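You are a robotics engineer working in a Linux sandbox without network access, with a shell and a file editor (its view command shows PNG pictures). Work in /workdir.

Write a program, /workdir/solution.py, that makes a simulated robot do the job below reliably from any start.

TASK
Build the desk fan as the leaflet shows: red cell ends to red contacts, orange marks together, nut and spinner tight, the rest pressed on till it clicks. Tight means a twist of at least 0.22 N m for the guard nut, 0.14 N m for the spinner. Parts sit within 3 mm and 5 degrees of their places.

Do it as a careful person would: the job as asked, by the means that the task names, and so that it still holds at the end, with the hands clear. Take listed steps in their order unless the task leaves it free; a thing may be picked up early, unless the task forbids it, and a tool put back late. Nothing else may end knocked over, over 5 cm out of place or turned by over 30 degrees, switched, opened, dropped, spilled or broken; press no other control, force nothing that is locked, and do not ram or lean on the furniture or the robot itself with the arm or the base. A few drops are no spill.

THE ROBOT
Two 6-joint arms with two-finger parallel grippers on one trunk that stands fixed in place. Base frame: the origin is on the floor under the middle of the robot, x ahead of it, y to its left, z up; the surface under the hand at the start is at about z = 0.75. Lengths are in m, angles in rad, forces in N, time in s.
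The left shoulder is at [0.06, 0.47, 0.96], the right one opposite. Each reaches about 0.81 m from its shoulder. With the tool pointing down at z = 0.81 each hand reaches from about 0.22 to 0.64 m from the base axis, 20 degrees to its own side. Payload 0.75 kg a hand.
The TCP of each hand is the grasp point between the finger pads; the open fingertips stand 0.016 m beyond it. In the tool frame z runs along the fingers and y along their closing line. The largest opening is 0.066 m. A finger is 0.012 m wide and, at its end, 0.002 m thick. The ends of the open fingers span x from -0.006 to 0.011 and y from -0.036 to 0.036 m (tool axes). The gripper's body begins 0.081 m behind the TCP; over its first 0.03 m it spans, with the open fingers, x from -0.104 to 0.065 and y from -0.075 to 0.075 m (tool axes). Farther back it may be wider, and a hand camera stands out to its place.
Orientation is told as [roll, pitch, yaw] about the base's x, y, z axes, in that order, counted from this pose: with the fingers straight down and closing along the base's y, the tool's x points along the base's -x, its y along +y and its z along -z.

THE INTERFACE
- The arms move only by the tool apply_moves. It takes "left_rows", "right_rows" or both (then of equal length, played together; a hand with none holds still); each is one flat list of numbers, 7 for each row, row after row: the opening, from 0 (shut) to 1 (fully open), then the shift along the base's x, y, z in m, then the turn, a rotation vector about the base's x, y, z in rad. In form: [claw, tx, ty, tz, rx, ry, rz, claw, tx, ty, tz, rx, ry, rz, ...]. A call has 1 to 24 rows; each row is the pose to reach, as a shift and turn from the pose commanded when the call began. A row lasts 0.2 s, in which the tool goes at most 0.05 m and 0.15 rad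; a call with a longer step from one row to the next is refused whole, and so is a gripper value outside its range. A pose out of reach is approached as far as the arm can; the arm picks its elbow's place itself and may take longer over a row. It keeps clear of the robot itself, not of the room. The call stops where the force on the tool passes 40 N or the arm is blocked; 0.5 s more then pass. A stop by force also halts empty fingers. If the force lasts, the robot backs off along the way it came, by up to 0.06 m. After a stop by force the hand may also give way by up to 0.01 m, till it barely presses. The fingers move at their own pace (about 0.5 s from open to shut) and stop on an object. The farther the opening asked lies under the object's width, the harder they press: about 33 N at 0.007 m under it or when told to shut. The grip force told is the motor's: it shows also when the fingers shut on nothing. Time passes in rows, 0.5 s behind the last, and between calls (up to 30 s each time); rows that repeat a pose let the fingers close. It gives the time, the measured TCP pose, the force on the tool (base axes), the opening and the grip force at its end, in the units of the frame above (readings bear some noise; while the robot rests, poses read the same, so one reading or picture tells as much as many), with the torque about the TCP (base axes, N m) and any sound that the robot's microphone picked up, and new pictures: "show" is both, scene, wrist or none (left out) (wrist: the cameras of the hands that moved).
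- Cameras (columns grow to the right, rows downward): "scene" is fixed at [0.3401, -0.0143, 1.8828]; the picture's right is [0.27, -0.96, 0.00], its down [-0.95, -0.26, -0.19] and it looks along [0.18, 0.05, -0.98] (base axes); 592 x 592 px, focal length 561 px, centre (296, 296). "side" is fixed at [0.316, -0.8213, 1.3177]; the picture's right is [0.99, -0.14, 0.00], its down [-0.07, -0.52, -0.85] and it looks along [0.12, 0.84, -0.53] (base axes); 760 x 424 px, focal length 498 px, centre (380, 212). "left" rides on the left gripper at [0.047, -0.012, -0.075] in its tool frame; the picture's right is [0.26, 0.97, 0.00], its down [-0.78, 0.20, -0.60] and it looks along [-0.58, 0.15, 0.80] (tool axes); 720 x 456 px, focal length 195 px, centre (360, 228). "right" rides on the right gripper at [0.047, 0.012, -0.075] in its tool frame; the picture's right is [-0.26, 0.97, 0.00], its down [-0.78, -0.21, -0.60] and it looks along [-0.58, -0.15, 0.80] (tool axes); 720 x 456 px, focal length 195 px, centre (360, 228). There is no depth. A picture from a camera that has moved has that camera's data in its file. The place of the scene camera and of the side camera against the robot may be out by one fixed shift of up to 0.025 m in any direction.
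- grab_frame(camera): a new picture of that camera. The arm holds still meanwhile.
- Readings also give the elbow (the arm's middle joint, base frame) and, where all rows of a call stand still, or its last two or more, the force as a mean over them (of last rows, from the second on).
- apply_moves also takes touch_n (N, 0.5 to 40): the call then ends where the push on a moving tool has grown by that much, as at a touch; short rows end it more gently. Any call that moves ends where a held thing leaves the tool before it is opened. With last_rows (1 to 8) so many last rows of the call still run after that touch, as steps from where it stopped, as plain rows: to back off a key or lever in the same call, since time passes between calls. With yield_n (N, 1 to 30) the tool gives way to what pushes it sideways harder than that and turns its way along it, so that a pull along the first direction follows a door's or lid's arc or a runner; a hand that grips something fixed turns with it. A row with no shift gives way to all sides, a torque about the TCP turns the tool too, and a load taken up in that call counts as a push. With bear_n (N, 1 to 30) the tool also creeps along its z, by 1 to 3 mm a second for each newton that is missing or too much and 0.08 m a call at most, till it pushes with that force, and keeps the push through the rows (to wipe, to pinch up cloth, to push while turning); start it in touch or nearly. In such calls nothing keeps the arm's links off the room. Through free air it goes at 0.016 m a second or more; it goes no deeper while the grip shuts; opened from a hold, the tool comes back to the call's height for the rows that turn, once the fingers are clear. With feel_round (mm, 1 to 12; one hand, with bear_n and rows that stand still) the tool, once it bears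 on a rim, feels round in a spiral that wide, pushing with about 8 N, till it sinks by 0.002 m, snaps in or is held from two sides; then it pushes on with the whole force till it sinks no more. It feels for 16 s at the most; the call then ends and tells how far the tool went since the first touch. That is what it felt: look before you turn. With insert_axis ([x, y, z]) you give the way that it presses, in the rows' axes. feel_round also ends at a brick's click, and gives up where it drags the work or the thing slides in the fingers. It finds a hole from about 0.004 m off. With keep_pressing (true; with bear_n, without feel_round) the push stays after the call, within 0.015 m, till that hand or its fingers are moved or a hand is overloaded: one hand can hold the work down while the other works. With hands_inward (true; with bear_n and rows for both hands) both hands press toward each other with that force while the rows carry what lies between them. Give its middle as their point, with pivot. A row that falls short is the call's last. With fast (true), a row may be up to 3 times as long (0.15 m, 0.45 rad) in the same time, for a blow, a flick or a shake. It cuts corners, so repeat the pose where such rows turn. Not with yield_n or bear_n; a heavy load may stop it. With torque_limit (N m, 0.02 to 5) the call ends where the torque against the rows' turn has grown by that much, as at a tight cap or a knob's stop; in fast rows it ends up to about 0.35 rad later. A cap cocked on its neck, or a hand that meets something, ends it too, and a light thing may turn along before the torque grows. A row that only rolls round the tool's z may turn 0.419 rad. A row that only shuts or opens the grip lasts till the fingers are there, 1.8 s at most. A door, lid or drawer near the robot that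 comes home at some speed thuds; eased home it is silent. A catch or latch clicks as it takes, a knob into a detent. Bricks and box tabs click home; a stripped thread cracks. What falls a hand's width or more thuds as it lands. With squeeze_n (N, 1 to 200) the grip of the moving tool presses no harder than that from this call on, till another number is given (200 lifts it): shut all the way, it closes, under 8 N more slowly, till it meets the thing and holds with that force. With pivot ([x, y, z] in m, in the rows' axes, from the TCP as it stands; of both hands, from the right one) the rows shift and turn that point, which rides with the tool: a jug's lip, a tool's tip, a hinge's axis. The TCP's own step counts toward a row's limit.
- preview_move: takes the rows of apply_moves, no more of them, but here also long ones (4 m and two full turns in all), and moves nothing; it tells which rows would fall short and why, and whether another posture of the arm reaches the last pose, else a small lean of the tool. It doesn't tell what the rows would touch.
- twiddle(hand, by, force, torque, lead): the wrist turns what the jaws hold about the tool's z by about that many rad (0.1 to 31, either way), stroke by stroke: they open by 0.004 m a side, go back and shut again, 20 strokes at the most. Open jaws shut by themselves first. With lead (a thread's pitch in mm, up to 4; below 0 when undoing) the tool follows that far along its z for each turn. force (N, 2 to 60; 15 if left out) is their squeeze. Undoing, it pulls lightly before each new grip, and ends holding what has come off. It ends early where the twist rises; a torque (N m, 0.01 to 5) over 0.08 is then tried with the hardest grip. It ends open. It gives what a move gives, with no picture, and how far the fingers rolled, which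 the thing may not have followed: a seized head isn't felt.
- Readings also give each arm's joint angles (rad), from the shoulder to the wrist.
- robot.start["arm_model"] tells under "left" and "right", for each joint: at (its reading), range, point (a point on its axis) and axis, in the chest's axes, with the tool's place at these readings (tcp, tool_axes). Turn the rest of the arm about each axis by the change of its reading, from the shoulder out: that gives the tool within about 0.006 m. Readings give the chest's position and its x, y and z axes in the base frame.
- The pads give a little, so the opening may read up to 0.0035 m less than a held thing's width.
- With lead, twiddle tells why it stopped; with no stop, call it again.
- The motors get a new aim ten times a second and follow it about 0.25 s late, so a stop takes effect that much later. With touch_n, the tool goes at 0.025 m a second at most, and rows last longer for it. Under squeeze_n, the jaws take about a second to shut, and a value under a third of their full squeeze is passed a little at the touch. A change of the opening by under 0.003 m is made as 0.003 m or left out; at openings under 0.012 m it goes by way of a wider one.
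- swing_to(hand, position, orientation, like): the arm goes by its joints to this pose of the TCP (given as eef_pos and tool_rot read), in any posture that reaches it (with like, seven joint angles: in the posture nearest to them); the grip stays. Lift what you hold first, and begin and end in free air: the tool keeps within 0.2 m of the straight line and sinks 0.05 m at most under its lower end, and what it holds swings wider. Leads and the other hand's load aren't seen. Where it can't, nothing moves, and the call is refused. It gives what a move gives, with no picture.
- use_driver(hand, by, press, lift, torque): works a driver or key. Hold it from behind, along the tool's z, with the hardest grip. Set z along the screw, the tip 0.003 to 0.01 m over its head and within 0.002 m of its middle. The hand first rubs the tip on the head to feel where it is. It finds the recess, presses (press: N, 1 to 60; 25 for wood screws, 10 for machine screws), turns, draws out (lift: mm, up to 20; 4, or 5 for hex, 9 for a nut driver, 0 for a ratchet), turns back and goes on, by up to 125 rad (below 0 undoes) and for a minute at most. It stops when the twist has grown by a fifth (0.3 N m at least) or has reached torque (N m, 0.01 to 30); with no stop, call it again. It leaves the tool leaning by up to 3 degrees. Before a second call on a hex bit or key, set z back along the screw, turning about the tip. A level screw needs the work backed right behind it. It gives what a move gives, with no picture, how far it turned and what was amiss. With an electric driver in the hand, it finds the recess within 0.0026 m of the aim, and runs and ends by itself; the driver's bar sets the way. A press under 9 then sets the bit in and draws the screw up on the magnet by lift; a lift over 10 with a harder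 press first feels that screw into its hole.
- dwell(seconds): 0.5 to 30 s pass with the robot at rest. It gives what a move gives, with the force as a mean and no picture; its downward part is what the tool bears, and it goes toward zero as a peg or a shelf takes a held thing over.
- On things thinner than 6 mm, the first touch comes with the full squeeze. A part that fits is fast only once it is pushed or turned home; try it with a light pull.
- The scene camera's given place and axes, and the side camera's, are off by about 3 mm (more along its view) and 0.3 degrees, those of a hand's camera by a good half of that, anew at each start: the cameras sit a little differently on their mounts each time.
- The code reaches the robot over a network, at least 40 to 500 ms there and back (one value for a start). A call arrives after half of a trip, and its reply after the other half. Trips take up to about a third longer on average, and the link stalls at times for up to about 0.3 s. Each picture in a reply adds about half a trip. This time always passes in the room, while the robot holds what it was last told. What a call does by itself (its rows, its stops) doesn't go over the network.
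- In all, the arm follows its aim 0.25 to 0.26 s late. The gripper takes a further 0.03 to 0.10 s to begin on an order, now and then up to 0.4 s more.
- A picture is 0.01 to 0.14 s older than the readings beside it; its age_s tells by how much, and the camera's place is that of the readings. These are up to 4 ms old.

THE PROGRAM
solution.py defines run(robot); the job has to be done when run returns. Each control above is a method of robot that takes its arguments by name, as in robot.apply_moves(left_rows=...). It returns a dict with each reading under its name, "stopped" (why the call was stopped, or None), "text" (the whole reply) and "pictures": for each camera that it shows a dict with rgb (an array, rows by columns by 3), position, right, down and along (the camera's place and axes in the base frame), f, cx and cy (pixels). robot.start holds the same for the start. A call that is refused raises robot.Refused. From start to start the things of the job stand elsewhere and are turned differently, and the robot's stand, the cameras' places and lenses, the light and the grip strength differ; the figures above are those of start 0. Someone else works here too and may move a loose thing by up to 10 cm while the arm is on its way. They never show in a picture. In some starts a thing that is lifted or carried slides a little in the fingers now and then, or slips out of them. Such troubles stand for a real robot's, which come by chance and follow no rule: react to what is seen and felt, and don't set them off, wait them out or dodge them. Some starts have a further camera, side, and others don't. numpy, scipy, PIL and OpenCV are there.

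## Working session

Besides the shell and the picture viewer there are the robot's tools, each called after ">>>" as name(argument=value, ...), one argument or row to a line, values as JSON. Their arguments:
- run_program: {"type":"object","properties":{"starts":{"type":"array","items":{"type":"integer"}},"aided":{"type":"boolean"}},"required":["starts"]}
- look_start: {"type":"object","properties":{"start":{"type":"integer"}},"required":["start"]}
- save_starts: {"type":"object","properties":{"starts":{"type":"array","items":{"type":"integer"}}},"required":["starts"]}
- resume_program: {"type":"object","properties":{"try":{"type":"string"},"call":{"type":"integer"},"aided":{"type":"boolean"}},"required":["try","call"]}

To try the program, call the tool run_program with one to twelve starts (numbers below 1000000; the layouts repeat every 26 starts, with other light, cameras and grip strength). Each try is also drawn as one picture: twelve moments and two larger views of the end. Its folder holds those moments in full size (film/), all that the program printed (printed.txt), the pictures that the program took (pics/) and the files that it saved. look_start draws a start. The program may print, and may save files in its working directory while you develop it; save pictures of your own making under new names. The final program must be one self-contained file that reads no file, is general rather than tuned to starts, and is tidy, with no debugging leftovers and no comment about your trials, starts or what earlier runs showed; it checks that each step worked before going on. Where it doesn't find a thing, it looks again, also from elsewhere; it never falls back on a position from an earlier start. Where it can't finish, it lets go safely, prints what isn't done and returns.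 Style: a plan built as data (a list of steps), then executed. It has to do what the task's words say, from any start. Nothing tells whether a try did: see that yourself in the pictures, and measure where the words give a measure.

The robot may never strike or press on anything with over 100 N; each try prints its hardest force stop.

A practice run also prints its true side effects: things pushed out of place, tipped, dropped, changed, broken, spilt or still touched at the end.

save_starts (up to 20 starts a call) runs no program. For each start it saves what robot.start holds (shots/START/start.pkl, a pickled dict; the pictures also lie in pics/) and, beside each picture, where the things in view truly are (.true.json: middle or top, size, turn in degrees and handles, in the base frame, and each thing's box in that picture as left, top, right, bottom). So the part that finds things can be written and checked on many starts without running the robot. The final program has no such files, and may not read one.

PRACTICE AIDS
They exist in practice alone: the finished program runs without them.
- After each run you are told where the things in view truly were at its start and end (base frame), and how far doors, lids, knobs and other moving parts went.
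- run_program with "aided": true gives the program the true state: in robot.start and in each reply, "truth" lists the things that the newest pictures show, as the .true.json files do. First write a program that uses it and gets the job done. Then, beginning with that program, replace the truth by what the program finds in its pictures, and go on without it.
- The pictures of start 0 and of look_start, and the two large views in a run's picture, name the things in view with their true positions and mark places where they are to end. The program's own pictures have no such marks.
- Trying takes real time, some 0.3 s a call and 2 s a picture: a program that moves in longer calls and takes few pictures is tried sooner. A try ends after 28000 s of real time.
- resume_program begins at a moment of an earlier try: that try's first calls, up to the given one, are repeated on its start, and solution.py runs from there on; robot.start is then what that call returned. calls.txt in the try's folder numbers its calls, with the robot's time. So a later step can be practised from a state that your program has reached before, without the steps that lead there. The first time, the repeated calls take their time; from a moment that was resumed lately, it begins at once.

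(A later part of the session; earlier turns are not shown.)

>>> run_program(
  starts=[245,246,247,248,249,250,251,252,253,254,255,256],
)

```text
start 245: the program ran to its end; ended at 1007 s after 683 calls; force stops 1, the hardest at 40 N; side effects: none; picture: runs/063_start245/film.png
truly, at the start (base frame, m): desk fan base middle [0.514, 0.0, 0.763], turned -90.0 degrees; deep guard middle [0.586, 0.174, 0.772], turned -89.0 degrees; propeller middle [0.598, -0.442, 0.761], turned 172.0 degrees; battery cell middle [0.359, 0.225, 0.759], turned 145.0 degrees; battery cell middle [0.385, 0.082, 0.759], turned 117.0 degrees; base lid middle [0.671, 0.375, 0.763], turned -28.0 degrees; speed wheel middle [0.357, 0.323, 0.759], turned -52.0 degrees; column middle [0.638, 0.037, 0.793], turned -108.0 degrees; motor pod middle [0.374, -0.107, 0.8], turned 139.0 degrees; guard nut middle [0.316, -0.226, 0.758], turned -167.0 degrees; spinner middle [0.475, -0.327, 0.758], turned 106.0 degrees; domed guard middle [0.589, -0.203, 0.771], turned -102.0 degrees; hub cap middle [0.525, 0.325, 0.759], turned -171.0 degrees; cell rest middle [0.463, 0.245, 0.754], turned -90.0 degrees; cell rest middle [0.463, 0.14, 0.754], turned -90.0 degrees
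truly, at the end (base frame, m): desk fan base middle [0.302, -0.049, 0.763], turned -175.0 degrees; deep guard middle [0.303, -0.051, 0.895], turned -161.0 degrees; propeller middle [0.304, -0.053, 0.907], turned -144.0 degrees; battery cell middle [0.306, -0.089, 0.764], turned -175.0 degrees; battery cell middle [0.299, -0.013, 0.764], turned -176.0 degrees; base lid middle [0.302, -0.049, 0.783], turned -174.0 degrees; speed wheel middle [0.257, -0.055, 0.79], turned -114.0 degrees; column middle [0.303, -0.051, 0.798], turned 137.0 degrees; motor pod middle [0.303, -0.051, 0.88], turned 163.0 degrees; guard nut middle [0.303, -0.051, 0.884], turned 168.0 degrees; spinner middle [0.303, -0.051, 0.928], turned 131.0 degrees; domed guard middle [0.303, -0.051, 0.933], turned -67.0 degrees; hub cap middle [0.303, -0.051, 0.956], turned 133.0 degrees
motor pod: the motor pod slipped in the right hand
The fan is built.

start 246: the program ran to its end; ended at 961 s after 658 calls; force stops 1, the hardest at 40 N; side effects: none; picture: runs/063_start246/film.png
truly, at the start (base frame, m): desk fan base middle [0.509, 0.013, 0.763], turned -89.0 degrees; deep guard middle [0.644, 0.206, 0.772], turned 76.0 degrees; propeller middle [0.679, -0.41, 0.761], turned 104.0 degrees; battery cell middle [0.397, -0.191, 0.759], turned -111.0 degrees; battery cell middle [0.432, 0.301, 0.762], turned -40.0 degrees; base lid middle [0.715, 0.403, 0.763], turned -90.0 degrees; speed wheel middle [0.374, 0.442, 0.759], turned 13.0 degrees; column middle [0.334, -0.036, 0.793], turned -26.0 degrees; motor pod middle [0.383, 0.118, 0.8], turned 81.0 degrees; guard nut middle [0.464, -0.19, 0.758], turned -106.0 degrees; spinner middle [0.471, -0.347, 0.758],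 turned -40.0 degrees; domed guard middle [0.611, -0.165, 0.771], turned -101.0 degrees; hub cap middle [0.309, 0.293, 0.759], turned -130.0 degrees; cell rest middle [0.445, 0.259, 0.754], turned -112.0 degrees; cell rest middle [0.463, 0.14, 0.754], turned -90.0 degrees
truly, at the end (base frame, m): desk fan base middle [0.314, -0.053, 0.763], turned 160.0 degrees; deep guard middle [0.313, -0.055, 0.895], turned -126.0 degrees; propeller middle [0.311, -0.056, 0.907], turned 145.0 degrees; battery cell middle [0.3, -0.09, 0.764], turned 160.0 degrees; battery cell middle [0.326, -0.019, 0.764], turned 159.0 degrees; base lid middle [0.314, -0.054, 0.784], turned 160.0 degrees; speed wheel middle [0.27, -0.039, 0.791], turned -88.0 degrees; column middle [0.313, -0.054, 0.798], turned -69.0 degrees; motor pod middle [0.313, -0.054, 0.88], turned 18.0 degrees; guard nut middle [0.313, -0.054, 0.884], turned -138.0 degrees; spinner middle [0.313, -0.054, 0.928], turned -18.0 degrees; domed guard middle [0.313, -0.055, 0.933], turned -69.0 degrees; hub cap middle [0.313, -0.055, 0.956], turned -85.0 degrees
base: the base is not where it was
The fan is built.

start 247: the program ran to its end; ended at 1102 s after 622 calls; force stops 0; side effects: none; picture: runs/063_start247/film.png
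truly, at the start (base frame, m): desk fan base middle [0.48, -0.049, 0.763], turned -91.0 degrees; deep guard middle [0.535, 0.17, 0.772], turned -89.0 degrees; propeller middle [0.713, -0.326, 0.761], turned -98.0 degrees; battery cell middle [0.287, 0.131, 0.759], turned 15.0 degrees; battery cell middle [0.288, 0.048, 0.759], turned -28.0 degrees; base lid middle [0.588, 0.397, 0.763], turned 131.0 degrees; speed wheel middle [0.352, 0.36, 0.759], turned 37.0 degrees; column middle [0.382, -0.21, 0.793], turned -60.0 degrees; motor pod middle [0.332, -0.035, 0.8], turned -18.0 degrees; guard nut middle [0.365, -0.362, 0.758], turned -45.0 degrees; spinner middle [0.547, -0.422, 0.758], turned -178.0 degrees; domed guard middle [0.524, -0.218, 0.771], turned -94.0 degrees; hub cap middle [0.333, 0.222, 0.759], turned -5.0 degrees; cell rest middle [0.413, 0.195, 0.754], turned -90.0 degrees; cell rest middle [0.413, 0.09, 0.754], turned -90.0 degrees
truly, at the end (base frame, m): desk fan base middle [0.303, -0.017, 0.763], turned -73.0 degrees; deep guard middle [0.304, -0.017, 0.895], turned -140.0 degrees; propeller middle [0.306, -0.016, 0.907], turned -61.0 degrees; battery cell middle [0.34, -0.006, 0.764], turned -74.0 degrees; battery cell middle [0.267, -0.028, 0.764], turned -73.0 degrees; base lid middle [0.303, -0.017, 0.783], turned -72.0 degrees; speed wheel middle [0.318, -0.061, 0.79], turned 18.0 degrees; column middle [0.304, -0.017, 0.798], turned -54.0 degrees; motor pod middle [0.304, -0.017, 0.88], turned -39.0 degrees; guard nut middle [0.304, -0.017, 0.884], turned -48.0 degrees; spinner middle [0.304, -0.017, 0.928], turned -175.0 degrees; domed guard middle [0.304, -0.017, 0.933], turned -59.0 degrees; hub cap middle [0.304, -0.017, 0.956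], turned -21.0 degrees; cell rest middle [0.413, 0.195, 0.754], turned -90.0 degrees
The fan is built.

start 248: the program ran to its end; ended at 1006 s after 612 calls; force stops 1, the hardest at 40 N; side effects: none; picture: runs/063_start248/film.png
truly, at the start (base frame, m): desk fan base middle [0.443, -0.045, 0.763], turned 180.0 degrees; deep guard middle [0.548, 0.12, 0.772], turned -88.0 degrees; propeller middle [0.526, -0.462, 0.761], turned -82.0 degrees; battery cell middle [0.317, 0.112, 0.759], turned -9.0 degrees; battery cell middle [0.425, 0.296, 0.759], turned 62.0 degrees; base lid middle [0.627, 0.338, 0.763], turned -6.0 degrees; speed wheel middle [0.392, 0.371, 0.759], turned -155.0 degrees; column middle [0.596, 0.004, 0.793], turned 101.0 degrees; motor pod middle [0.289, -0.071, 0.8], turned -27.0 degrees; guard nut middle [0.571, -0.101, 0.758], turned 57.0 degrees; spinner middle [0.374, -0.179, 0.758], turned -54.0 degrees; domed guard middle [0.546, -0.24, 0.771], turned -92.0 degrees; hub cap middle [0.488, 0.434, 0.759], turned -157.0 degrees; cell rest middle [0.413, 0.09, 0.754], turned -90.0 degrees; cell rest middle [0.413, 0.195, 0.754], turned -90.0 degrees; desk fan leaflet middle [0.781, -0.018, 0.883], turned -85.0 degrees
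truly, at the end (base frame, m): desk fan base middle [0.297, -0.031, 0.763], turned -91.0 degrees; deep guard middle [0.298, -0.031, 0.895], turned -159.0 degrees; propeller middle [0.299, -0.029, 0.907], turned -25.0 degrees; battery cell middle [0.336, -0.032, 0.764], turned -92.0 degrees; battery cell middle [0.26, -0.03, 0.764], turned -92.0 degrees; base lid middle [0.297, -0.031, 0.783], turned -91.0 degrees; speed wheel middle [0.297, -0.077, 0.79], turned 141.0 degrees; column middle [0.298, -0.031, 0.798], turned -24.0 degrees; motor pod middle [0.298, -0.031, 0.88], turned -55.0 degrees; guard nut middle [0.298, -0.031, 0.884], turned 45.0 degrees; spinner middle [0.298, -0.031, 0.928], turned -39.0 degrees; domed guard middle [0.298, -0.031, 0.933], turned -61.0 degrees; hub cap middle [0.298, -0.031, 0.956], turned 151.0 degrees; cell rest middle [0.413, 0.195, 0.754], turned -90.0 degrees
The fan is built.

start 249: the program ran to its end; ended at 1163 s after 624 calls; force stops 0; side effects: none; picture: runs/063_start249/film.png
truly, at the start (base frame, m): desk fan base middle [0.564, -0.05, 0.763], turned -88.0 degrees; deep guard middle [0.634, 0.119, 0.772], turned -93.0 degrees; propeller middle [0.698, -0.42, 0.761], turned 137.0 degrees; battery cell middle [0.315, 0.272, 0.759], turned -34.0 degrees; battery cell middle [0.57, 0.45, 0.759], turned 179.0 degrees; base lid middle [0.626, 0.293, 0.763], turned -84.0 degrees; speed wheel middle [0.436, 0.066, 0.759], turned 159.0 degrees; column middle [0.387, -0.452, 0.793], turned -35.0 degrees; motor pod middle [0.436, -0.034, 0.8], turned 26.0 degrees; guard nut middle [0.401, -0.164, 0.758], turned -84.0 degrees; spinner middle [0.405, -0.248, 0.758], turned -119.0 degrees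; domed guard middle [0.624, -0.23, 0.771], turned -83.0 degrees; hub cap middle [0.409, 0.294, 0.759], turned -25.0 degrees; cell rest middle [0.513, 0.195, 0.754], turned -90.0 degrees; cell rest middle [0.513, 0.09, 0.754], turned -90.0 degrees
truly, at the end (base frame, m): desk fan base middle [0.308, -0.013, 0.763], turned -165.0 degrees; deep guard middle [0.309, -0.015, 0.895], turned -108.0 degrees; propeller middle [0.309, -0.017, 0.907], turned -169.0 degrees; battery cell middle [0.299, 0.022, 0.764], turned -165.0 degrees; battery cell middle [0.318, -0.051, 0.764], turned -166.0 degrees; base lid middle [0.308, -0.013, 0.783], turned -165.0 degrees; speed wheel middle [0.264, -0.027, 0.79], turned 96.0 degrees; column middle [0.309, -0.015, 0.798], turned 8.0 degrees; motor pod middle [0.309, -0.015, 0.88], turned 28.0 degrees; guard nut middle [0.309, -0.015, 0.884], turned -90.0 degrees; spinner middle [0.309, -0.015, 0.928], turned -99.0 degrees; domed guard middle [0.309, -0.015, 0.933], turned -35.0 degrees; hub cap middle [0.309, -0.015, 0.956], turned -43.0 degrees
base: the base is not where it was
The fan is built.

start 250: the program ran to its end; ended at 938 s after 659 calls; force stops 0; side effects: none; picture: runs/063_start250/film.png
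truly, at the start (base frame, m): desk fan base middle [0.538, -0.053, 0.763], turned -92.0 degrees; deep guard middle [0.582, 0.132, 0.772], turned -97.0 degrees; propeller middle [0.635, -0.441, 0.761], turned 20.0 degrees; battery cell middle [0.447, 0.119, 0.763], turned 30.0 degrees; battery cell middle [0.366, -0.015, 0.759], turned -158.0 degrees; base lid middle [0.702, 0.322, 0.763], turned -177.0 degrees; speed wheel middle [0.293, 0.094, 0.759], turned -79.0 degrees; column middle [0.409, -0.207, 0.793], turned -69.0 degrees; motor pod middle [0.381, -0.097, 0.8], turned 142.0 degrees; guard nut middle [0.498, -0.396, 0.758], turned 158.0 degrees; spinner middle [0.328, -0.343, 0.758], turned -157.0 degrees; domed guard middle [0.571, -0.221, 0.771], turned -95.0 degrees; hub cap middle [0.462, 0.286, 0.759], turned -123.0 degrees; cell rest middle [0.463, 0.09, 0.754], turned -90.0 degrees; cell rest middle [0.463, 0.195, 0.754], turned -90.0 degrees
truly, at the end (base frame, m): desk fan base middle [0.294, -0.075, 0.763], turned 2.0 degrees; deep guard middle [0.294, -0.074, 0.895], turned 138.0 degrees; propeller middle [0.292, -0.073, 0.907], turned 51.0 degrees; battery cell middle [0.295, -0.112, 0.764], turned 2.0 degrees; battery cell middle [0.293, -0.036, 0.764], turned 2.0 degrees; base lid middle [0.294, -0.075, 0.783], turned 2.0 degrees; speed wheel middle [0.34, -0.073, 0.79], turned -109.0 degrees; column middle [0.294, -0.074, 0.798], turned -89.0 degrees; motor pod middle [0.294, -0.074, 0.88], turned 116.0 degrees; guard nut middle [0.294, -0.074, 0.884], turned 170.0 degrees; spinner middle [0.294, -0.074, 0.928], turned -169.0 degrees; domed guard middle [0.294, -0.074, 0.933], turned -71.0 degrees; hub cap middle [0.294, -0.074,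 0.956], turned 146.0 degrees
first cell: the first cell is not where it was
The fan is built.

start 251: the program ran to its end; ended at 911 s after 623 calls; force stops 0; side effects: none; picture: runs/063_start251/film.png
truly, at the start (base frame, m): desk fan base middle [0.527, 0.052, 0.763], turned -92.0 degrees; deep guard middle [0.6, 0.217, 0.772], turned -89.0 degrees; propeller middle [0.745, -0.349, 0.761], turned -139.0 degrees; battery cell middle [0.321, 0.246, 0.759], turned 179.0 degrees; battery cell middle [0.405, 0.154, 0.759], turned 87.0 degrees; base lid middle [0.587, 0.427, 0.763], turned 65.0 degrees; speed wheel middle [0.377, -0.033, 0.759], turned -78.0 degrees; column middle [0.451, -0.142, 0.793], turned -83.0 degrees; motor pod middle [0.391, -0.231, 0.8], turned -52.0 degrees; guard nut middle [0.423, -0.409, 0.758], turned 41.0 degrees; spinner middle [0.591, -0.397, 0.758], turned 42.0 degrees; domed guard middle [0.589, -0.142, 0.771], turned -101.0 degrees; hub cap middle [0.332, 0.416, 0.759], turned 11.0 degrees; cell rest middle [0.463, 0.295, 0.754], turned -90.0 degrees; cell rest middle [0.463, 0.19, 0.754], turned -90.0 degrees
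truly, at the end (base frame, m): desk fan base middle [0.301, -0.057, 0.763], turned 57.0 degrees; deep guard middle [0.3, -0.057, 0.895], turned 104.0 degrees; propeller middle [0.302, -0.058, 0.907], turned -125.0 degrees; battery cell middle [0.332, -0.077, 0.764], turned 56.0 degrees; battery cell middle [0.268, -0.035, 0.764], turned 57.0 degrees; base lid middle [0.301, -0.057, 0.783], turned 57.0 degrees; speed wheel middle [0.325, -0.018, 0.79], turned -172.0 degrees; column middle [0.3, -0.056, 0.798], turned -167.0 degrees; motor pod middle [0.3, -0.056, 0.88], turned -132.0 degrees; guard nut middle [0.3, -0.056, 0.884], turned -25.0 degrees; spinner middle [0.3, -0.056, 0.928], turned 44.0 degrees; domed guard middle [0.3, -0.057, 0.933], turned -69.0 degrees; hub cap middle [0.3, -0.057, 0.956], turned 32.0 degrees
The fan is built.

start 252: the program ran to its end; ended at 1132 s after 643 calls; force stops 1, the hardest at 40 N; side effects: none; picture: runs/063_start252/film.png
truly, at the start (base frame, m): desk fan base middle [0.528, -0.05, 0.763], turned -91.0 degrees; deep guard middle [0.639, 0.123, 0.772], turned -90.0 degrees; propeller middle [0.682, -0.38, 0.761], turned 2.0 degrees; battery cell middle [0.546, 0.297, 0.759], turned 100.0 degrees; battery cell middle [0.413, 0.066, 0.759], turned -13.0 degrees; base lid middle [0.698, 0.317, 0.763], turned -126.0 degrees; speed wheel middle [0.4, 0.137, 0.759], turned -54.0 degrees; column middle [0.495, -0.215, 0.793], turned -106.0 degrees; motor pod middle [0.517, -0.402, 0.8], turned 67.0 degrees; guard nut middle [0.351, -0.359, 0.758], turned -163.0 degrees; spinner middle [0.578, -0.488, 0.758], turned 22.0 degrees; domed guard middle [0.648, -0.215, 0.771], turned -90.0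 degrees; hub cap middle [0.55, 0.39, 0.759], turned -103.0 degrees; cell rest middle [0.513, 0.195, 0.754], turned -90.0 degrees; cell rest middle [0.513, 0.09, 0.754], turned -90.0 degrees
truly, at the end (base frame, m): desk fan base middle [0.341, -0.044, 0.763], turned 168.0 degrees; deep guard middle [0.341, -0.045, 0.895], turned -164.0 degrees; propeller middle [0.339, -0.043, 0.907], turned 50.0 degrees; battery cell middle [0.333, -0.082, 0.764], turned 168.0 degrees; battery cell middle [0.348, -0.008, 0.764], turned 168.0 degrees; base lid middle [0.341, -0.044, 0.783], turned 168.0 degrees; speed wheel middle [0.296, -0.036, 0.79], turned -110.0 degrees; column middle [0.341, -0.045, 0.798], turned -105.0 degrees; motor pod middle [0.341, -0.045, 0.88], turned 84.0 degrees; guard nut middle [0.341, -0.045, 0.884], turned -169.0 degrees; spinner middle [0.341, -0.045, 0.928], turned 69.0 degrees; domed guard middle [0.341, -0.045, 0.933], turned -61.0 degrees; hub cap middle [0.341, -0.045, 0.956], turned -175.0 degrees
first cell: the fan is not where it was
The fan is built.

start 253: the program ran to its end; ended at 966 s after 659 calls; force stops 1, the hardest at 41 N; side effects: none; picture: runs/063_start253/film.png
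truly, at the start (base frame, m): desk fan base middle [0.343, 0.048, 0.763], turned -71.0 degrees; deep guard middle [0.622, 0.261, 0.772], turned -92.0 degrees; propeller middle [0.756, -0.305, 0.761], turned -134.0 degrees; battery cell middle [0.655, 0.109, 0.759], turned 140.0 degrees; battery cell middle [0.382, 0.3, 0.759], turned -175.0 degrees; base lid middle [0.522, 0.524, 0.763], turned -16.0 degrees; speed wheel middle [0.3, 0.387, 0.759], turned 133.0 degrees; column middle [0.44, -0.19, 0.793], turned 177.0 degrees; motor pod middle [0.613, -0.164, 0.8], turned 113.0 degrees; guard nut middle [0.523, -0.247, 0.758], turned -169.0 degrees; spinner middle [0.315, -0.103, 0.758], turned -19.0 degrees; domed guard middle [0.561, -0.016, 0.771], turned -6.0 degrees; hub cap middle [0.485, 0.115, 0.759], turned 171.0 degrees; cell rest middle [0.463, 0.24, 0.754], turned -90.0 degrees; cell rest middle [0.463, 0.345, 0.754], turned -90.0 degrees
truly, at the end (base frame, m): desk fan base middle [0.3, -0.015, 0.763], turned 29.0 degrees; deep guard middle [0.299, -0.013, 0.895], turned -81.0 degrees; propeller middle [0.302, -0.014, 0.907], turned -97.0 degrees; battery cell middle [0.318, -0.047, 0.764], turned 29.0 degrees; battery cell middle [0.281, 0.019, 0.764], turned 29.0 degrees; base lid middle [0.3, -0.015, 0.783], turned 29.0 degrees; speed wheel middle [0.34, 0.008, 0.79], turned 88.0 degrees; column middle [0.299, -0.014, 0.798], turned -170.0 degrees; motor pod middle [0.299, -0.014, 0.88], turned 139.0 degrees; guard nut middle [0.299, -0.014, 0.884], turned -169.0 degrees; spinner middle [0.299, -0.014, 0.928], turned 12.0 degrees; domed guard middle [0.299, -0.013, 0.933], turned 15.0 degrees; hub cap middle [0.299, -0.013, 0.956], turned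 146.0 degrees
base: the base is not where it was
base: the fingers missed the base
The fan is built.

start 254: the program ran to its end; ended at 847 s after 591 calls; force stops 0; side effects: none; picture: runs/063_start254/film.png
truly, at the start (base frame, m): desk fan base middle [0.506, -0.053, 0.763], turned -90.0 degrees; deep guard middle [0.627, 0.132, 0.772], turned -99.0 degrees; propeller middle [0.612, -0.506, 0.761], turned -50.0 degrees; battery cell middle [0.318, -0.159, 0.759], turned 138.0 degrees; battery cell middle [0.311, 0.285, 0.759], turned 138.0 degrees; base lid middle [0.543, 0.35, 0.763], turned -12.0 degrees; speed wheel middle [0.325, 0.183, 0.759], turned -160.0 degrees; column middle [0.445, -0.29, 0.793], turned -130.0 degrees; motor pod middle [0.685, -0.338, 0.8], turned -101.0 degrees; guard nut middle [0.296, -0.366, 0.758], turned -145.0 degrees; spinner middle [0.429, -0.396, 0.758], turned -125.0 degrees; domed guard middle [0.598, -0.215, 0.771], turned -90.0 degrees; hub cap middle [0.415, 0.274, 0.759], turned 156.0 degrees; cell rest middle [0.463, 0.09, 0.754], turned -90.0 degrees; cell rest middle [0.463, 0.195, 0.754], turned -90.0 degrees
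truly, at the end (base frame, m): desk fan base middle [0.305, -0.041, 0.763], turned 3.0 degrees; deep guard middle [0.306, -0.039, 0.895], turned -137.0 degrees; propeller middle [0.306, -0.037, 0.907], turned -12.0 degrees; battery cell middle [0.307, -0.078, 0.764], turned 3.0 degrees; battery cell middle [0.303, -0.002, 0.764], turned 3.0 degrees; base lid middle [0.305, -0.041, 0.783], turned 2.0 degrees; speed wheel middle [0.351, -0.038, 0.79], turned 158.0 degrees; column middle [0.305, -0.04, 0.798], turned -124.0 degrees; motor pod middle [0.305, -0.04, 0.88], turned -81.0 degrees; guard nut middle [0.305, -0.04, 0.884], turned -139.0 degrees; spinner middle [0.305, -0.04, 0.928], turned 168.0 degrees; domed guard middle [0.306, -0.039, 0.933], turned -61.0 degrees; hub cap middle [0.306, -0.039, 0.956], turned 166.0 degrees
The fan is built.

start 255: the program ran to its end; ended at 876 s after 614 calls; force stops 0; side effects: none; picture: runs/063_start255/film.png
truly, at the start (base frame, m): desk fan base middle [0.528, 0.001, 0.763], turned -88.0 degrees; deep guard middle [0.582, 0.189, 0.772], turned -100.0 degrees; propeller middle [0.63, -0.396, 0.761], turned 103.0 degrees; battery cell middle [0.31, 0.141, 0.759], turned 105.0 degrees; battery cell middle [0.374, -0.024, 0.759], turned 124.0 degrees; base lid middle [0.729, 0.4, 0.763], turned -10.0 degrees; speed wheel middle [0.35, 0.236, 0.759], turned 23.0 degrees; column middle [0.39, -0.176, 0.793], turned 69.0 degrees; motor pod middle [0.288, -0.373, 0.8], turned -65.0 degrees; guard nut middle [0.499, -0.27, 0.758], turned -172.0 degrees; spinner middle [0.434, -0.387, 0.758], turned 180.0 degrees; domed guard middle [0.622, -0.17, 0.771], turned -87.0 degrees; hub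 cap middle [0.503, 0.354, 0.759], turned -59.0 degrees; cell rest middle [0.463, 0.245, 0.754], turned -90.0 degrees; cell rest middle [0.463, 0.14, 0.754], turned -90.0 degrees
truly, at the end (base frame, m): desk fan base middle [0.306, -0.021, 0.763], turned -173.0 degrees; deep guard middle [0.306, -0.022, 0.895], turned -132.0 degrees; propeller middle [0.304, -0.024, 0.907], turned 148.0 degrees; battery cell middle [0.31, -0.06, 0.764], turned -174.0 degrees; battery cell middle [0.302, 0.016, 0.764], turned -174.0 degrees; base lid middle [0.306, -0.021, 0.784], turned -172.0 degrees; speed wheel middle [0.26, -0.029, 0.791], turned -16.0 degrees; column middle [0.306, -0.022, 0.798], turned 75.0 degrees; motor pod middle [0.306, -0.022, 0.88], turned -33.0 degrees; guard nut middle [0.306, -0.022, 0.884], turned -175.0 degrees; spinner middle [0.306, -0.022, 0.928], turned -133.0 degrees; domed guard middle [0.306, -0.022, 0.933], turned -60.0 degrees; hub cap middle [0.306, -0.022, 0.956], turned -110.0 degrees
The fan is built.

start 256: the program ran to its end; ended at 1018 s after 622 calls; force stops 0; side effects: none; picture: runs/063_start256/film.png
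truly, at the start (base frame, m): desk fan base middle [0.58, -0.045, 0.763], turned -92.0 degrees; deep guard middle [0.664, 0.192, 0.772], turned 85.0 degrees; propeller middle [0.741, -0.377, 0.761], turned 2.0 degrees; battery cell middle [0.415, 0.018, 0.759], turned -140.0 degrees; battery cell middle [0.294, 0.173, 0.759], turned -162.0 degrees; base lid middle [0.666, 0.396, 0.763], turned -88.0 degrees; speed wheel middle [0.406, 0.107, 0.759], turned 83.0 degrees; column middle [0.735, -0.12, 0.793], turned 50.0 degrees; motor pod middle [0.425, -0.196, 0.8], turned -151.0 degrees; guard nut middle [0.544, -0.427, 0.758], turned -46.0 degrees; spinner middle [0.428, -0.478, 0.758], turned -63.0 degrees; domed guard middle [0.556, -0.23, 0.771], turned 180.0 degrees; hub cap middle [0.493, 0.436, 0.759], turned 135.0 degrees; cell rest middle [0.513, 0.09, 0.754], turned -90.0 degrees; cell rest middle [0.513, 0.195, 0.754], turned -90.0 degrees
truly, at the end (base frame, m): desk fan base middle [0.331, -0.02, 0.763], turned 180.0 degrees; deep guard middle [0.33, -0.021, 0.895], turned 48.0 degrees; propeller middle [0.329, -0.019, 0.907], turned 61.0 degrees; battery cell middle [0.331, 0.017, 0.764], turned 180.0 degrees; battery cell middle [0.33, -0.059, 0.764], turned 180.0 degrees; base lid middle [0.331, -0.02, 0.783], turned 179.0 degrees; speed wheel middle [0.285, -0.02, 0.79], turned 109.0 degrees; column middle [0.331, -0.021, 0.798], turned 149.0 degrees; motor pod middle [0.331, -0.021, 0.88], turned -142.0 degrees; guard nut middle [0.331, -0.021, 0.884], turned -3.0 degrees; spinner middle [0.33, -0.021, 0.928], turned 0.0 degrees; domed guard middle [0.33, -0.021, 0.933], turned -151.0 degrees; hub cap middle [0.33, -0.021, 0.956], turned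 75.0 degrees
The fan is built.
```

View /workdir/runs/063_start245/film.png

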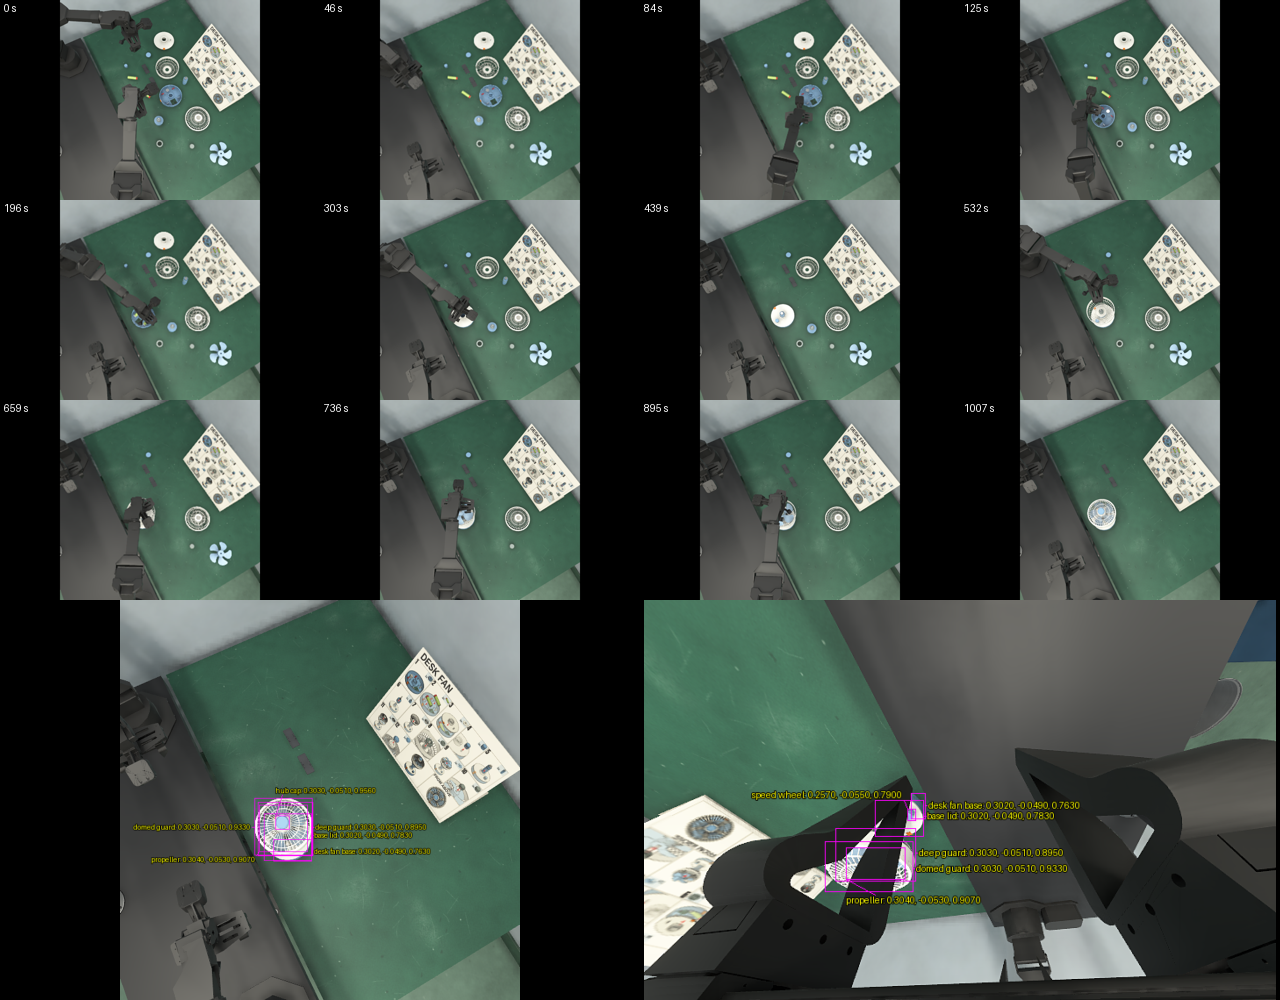

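View /workdir/runs/063_start253/film.png

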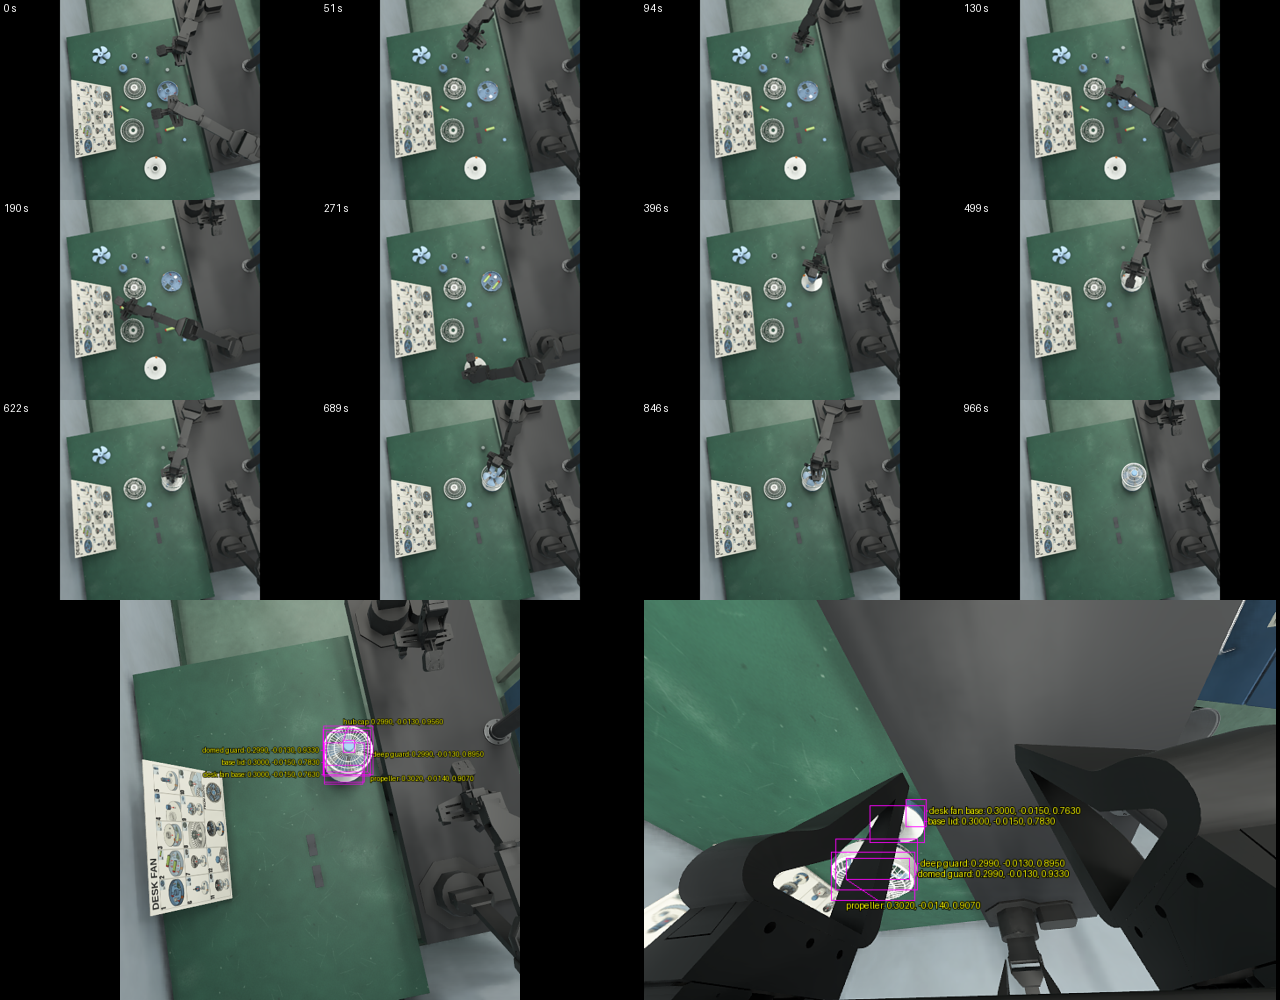

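```bash
cd /workdir; cp solution.py dev/final_063.py; head -30 solution.py; grep -n "open(\|print(\|imwrite\|\.save(\|pickle\|np\.load" solution.py; ls runs/063_start245; head -5 runs/063_start245/calls.txt | cut -c1-250; for d in runs/063_*; do echo $d $(grep -c -i "thud\|crack" $d/calls.txt); done
```

```text
"""Builds the desk fan of the leaflet with two arms.

The parts are found in the scene camera's picture. From then on one Kalman
filter keeps the poses of the parts and the errors of arms and cameras, fed by
the edges of the parts in every picture. PLAN, at the end, lists the steps.
"""
import copy
import re
from dataclasses import dataclass
from typing import Callable

import cv2
import numpy as np
from scipy.optimize import linear_sum_assignment
from scipy.spatial.transform import Rotation

MM = 1e-3
DEG = np.pi / 180
TABLE = 0.75
UP = np.array([0.0, 0.0, 1.0])
FULL_OPENING = 66 * MM


class Trouble(Exception):
    """A step did not go as planned."""


# ---------------------------------------------------------------- geometry

def pose(shift=(0, 0, 0), turn=(0, 0, 0)):
2151:                print(f"{step.name}: {trouble}")
2161:                    print(f"{arm.hand} arm: {trouble}")
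2197:        print("Not done: " + ", ".join(step.name for step in steps) if steps else "The fan is built.")
calls.txt
film
film.png
pics
printed.txt
solution.py
1 5.2 s apply_moves
2 10.7 s apply_moves
3 10.8 s grab_frame
4 20.0 s apply_moves
5 20.1 s grab_frame
runs/063_start245 0
runs/063_start246 0
runs/063_start247 0
runs/063_start248 0
runs/063_start249 0
runs/063_start250 0
runs/063_start251 0
runs/063_start252 0
runs/063_start253 0
runs/063_start254 0
runs/063_start255 0
runs/063_start256 0
```

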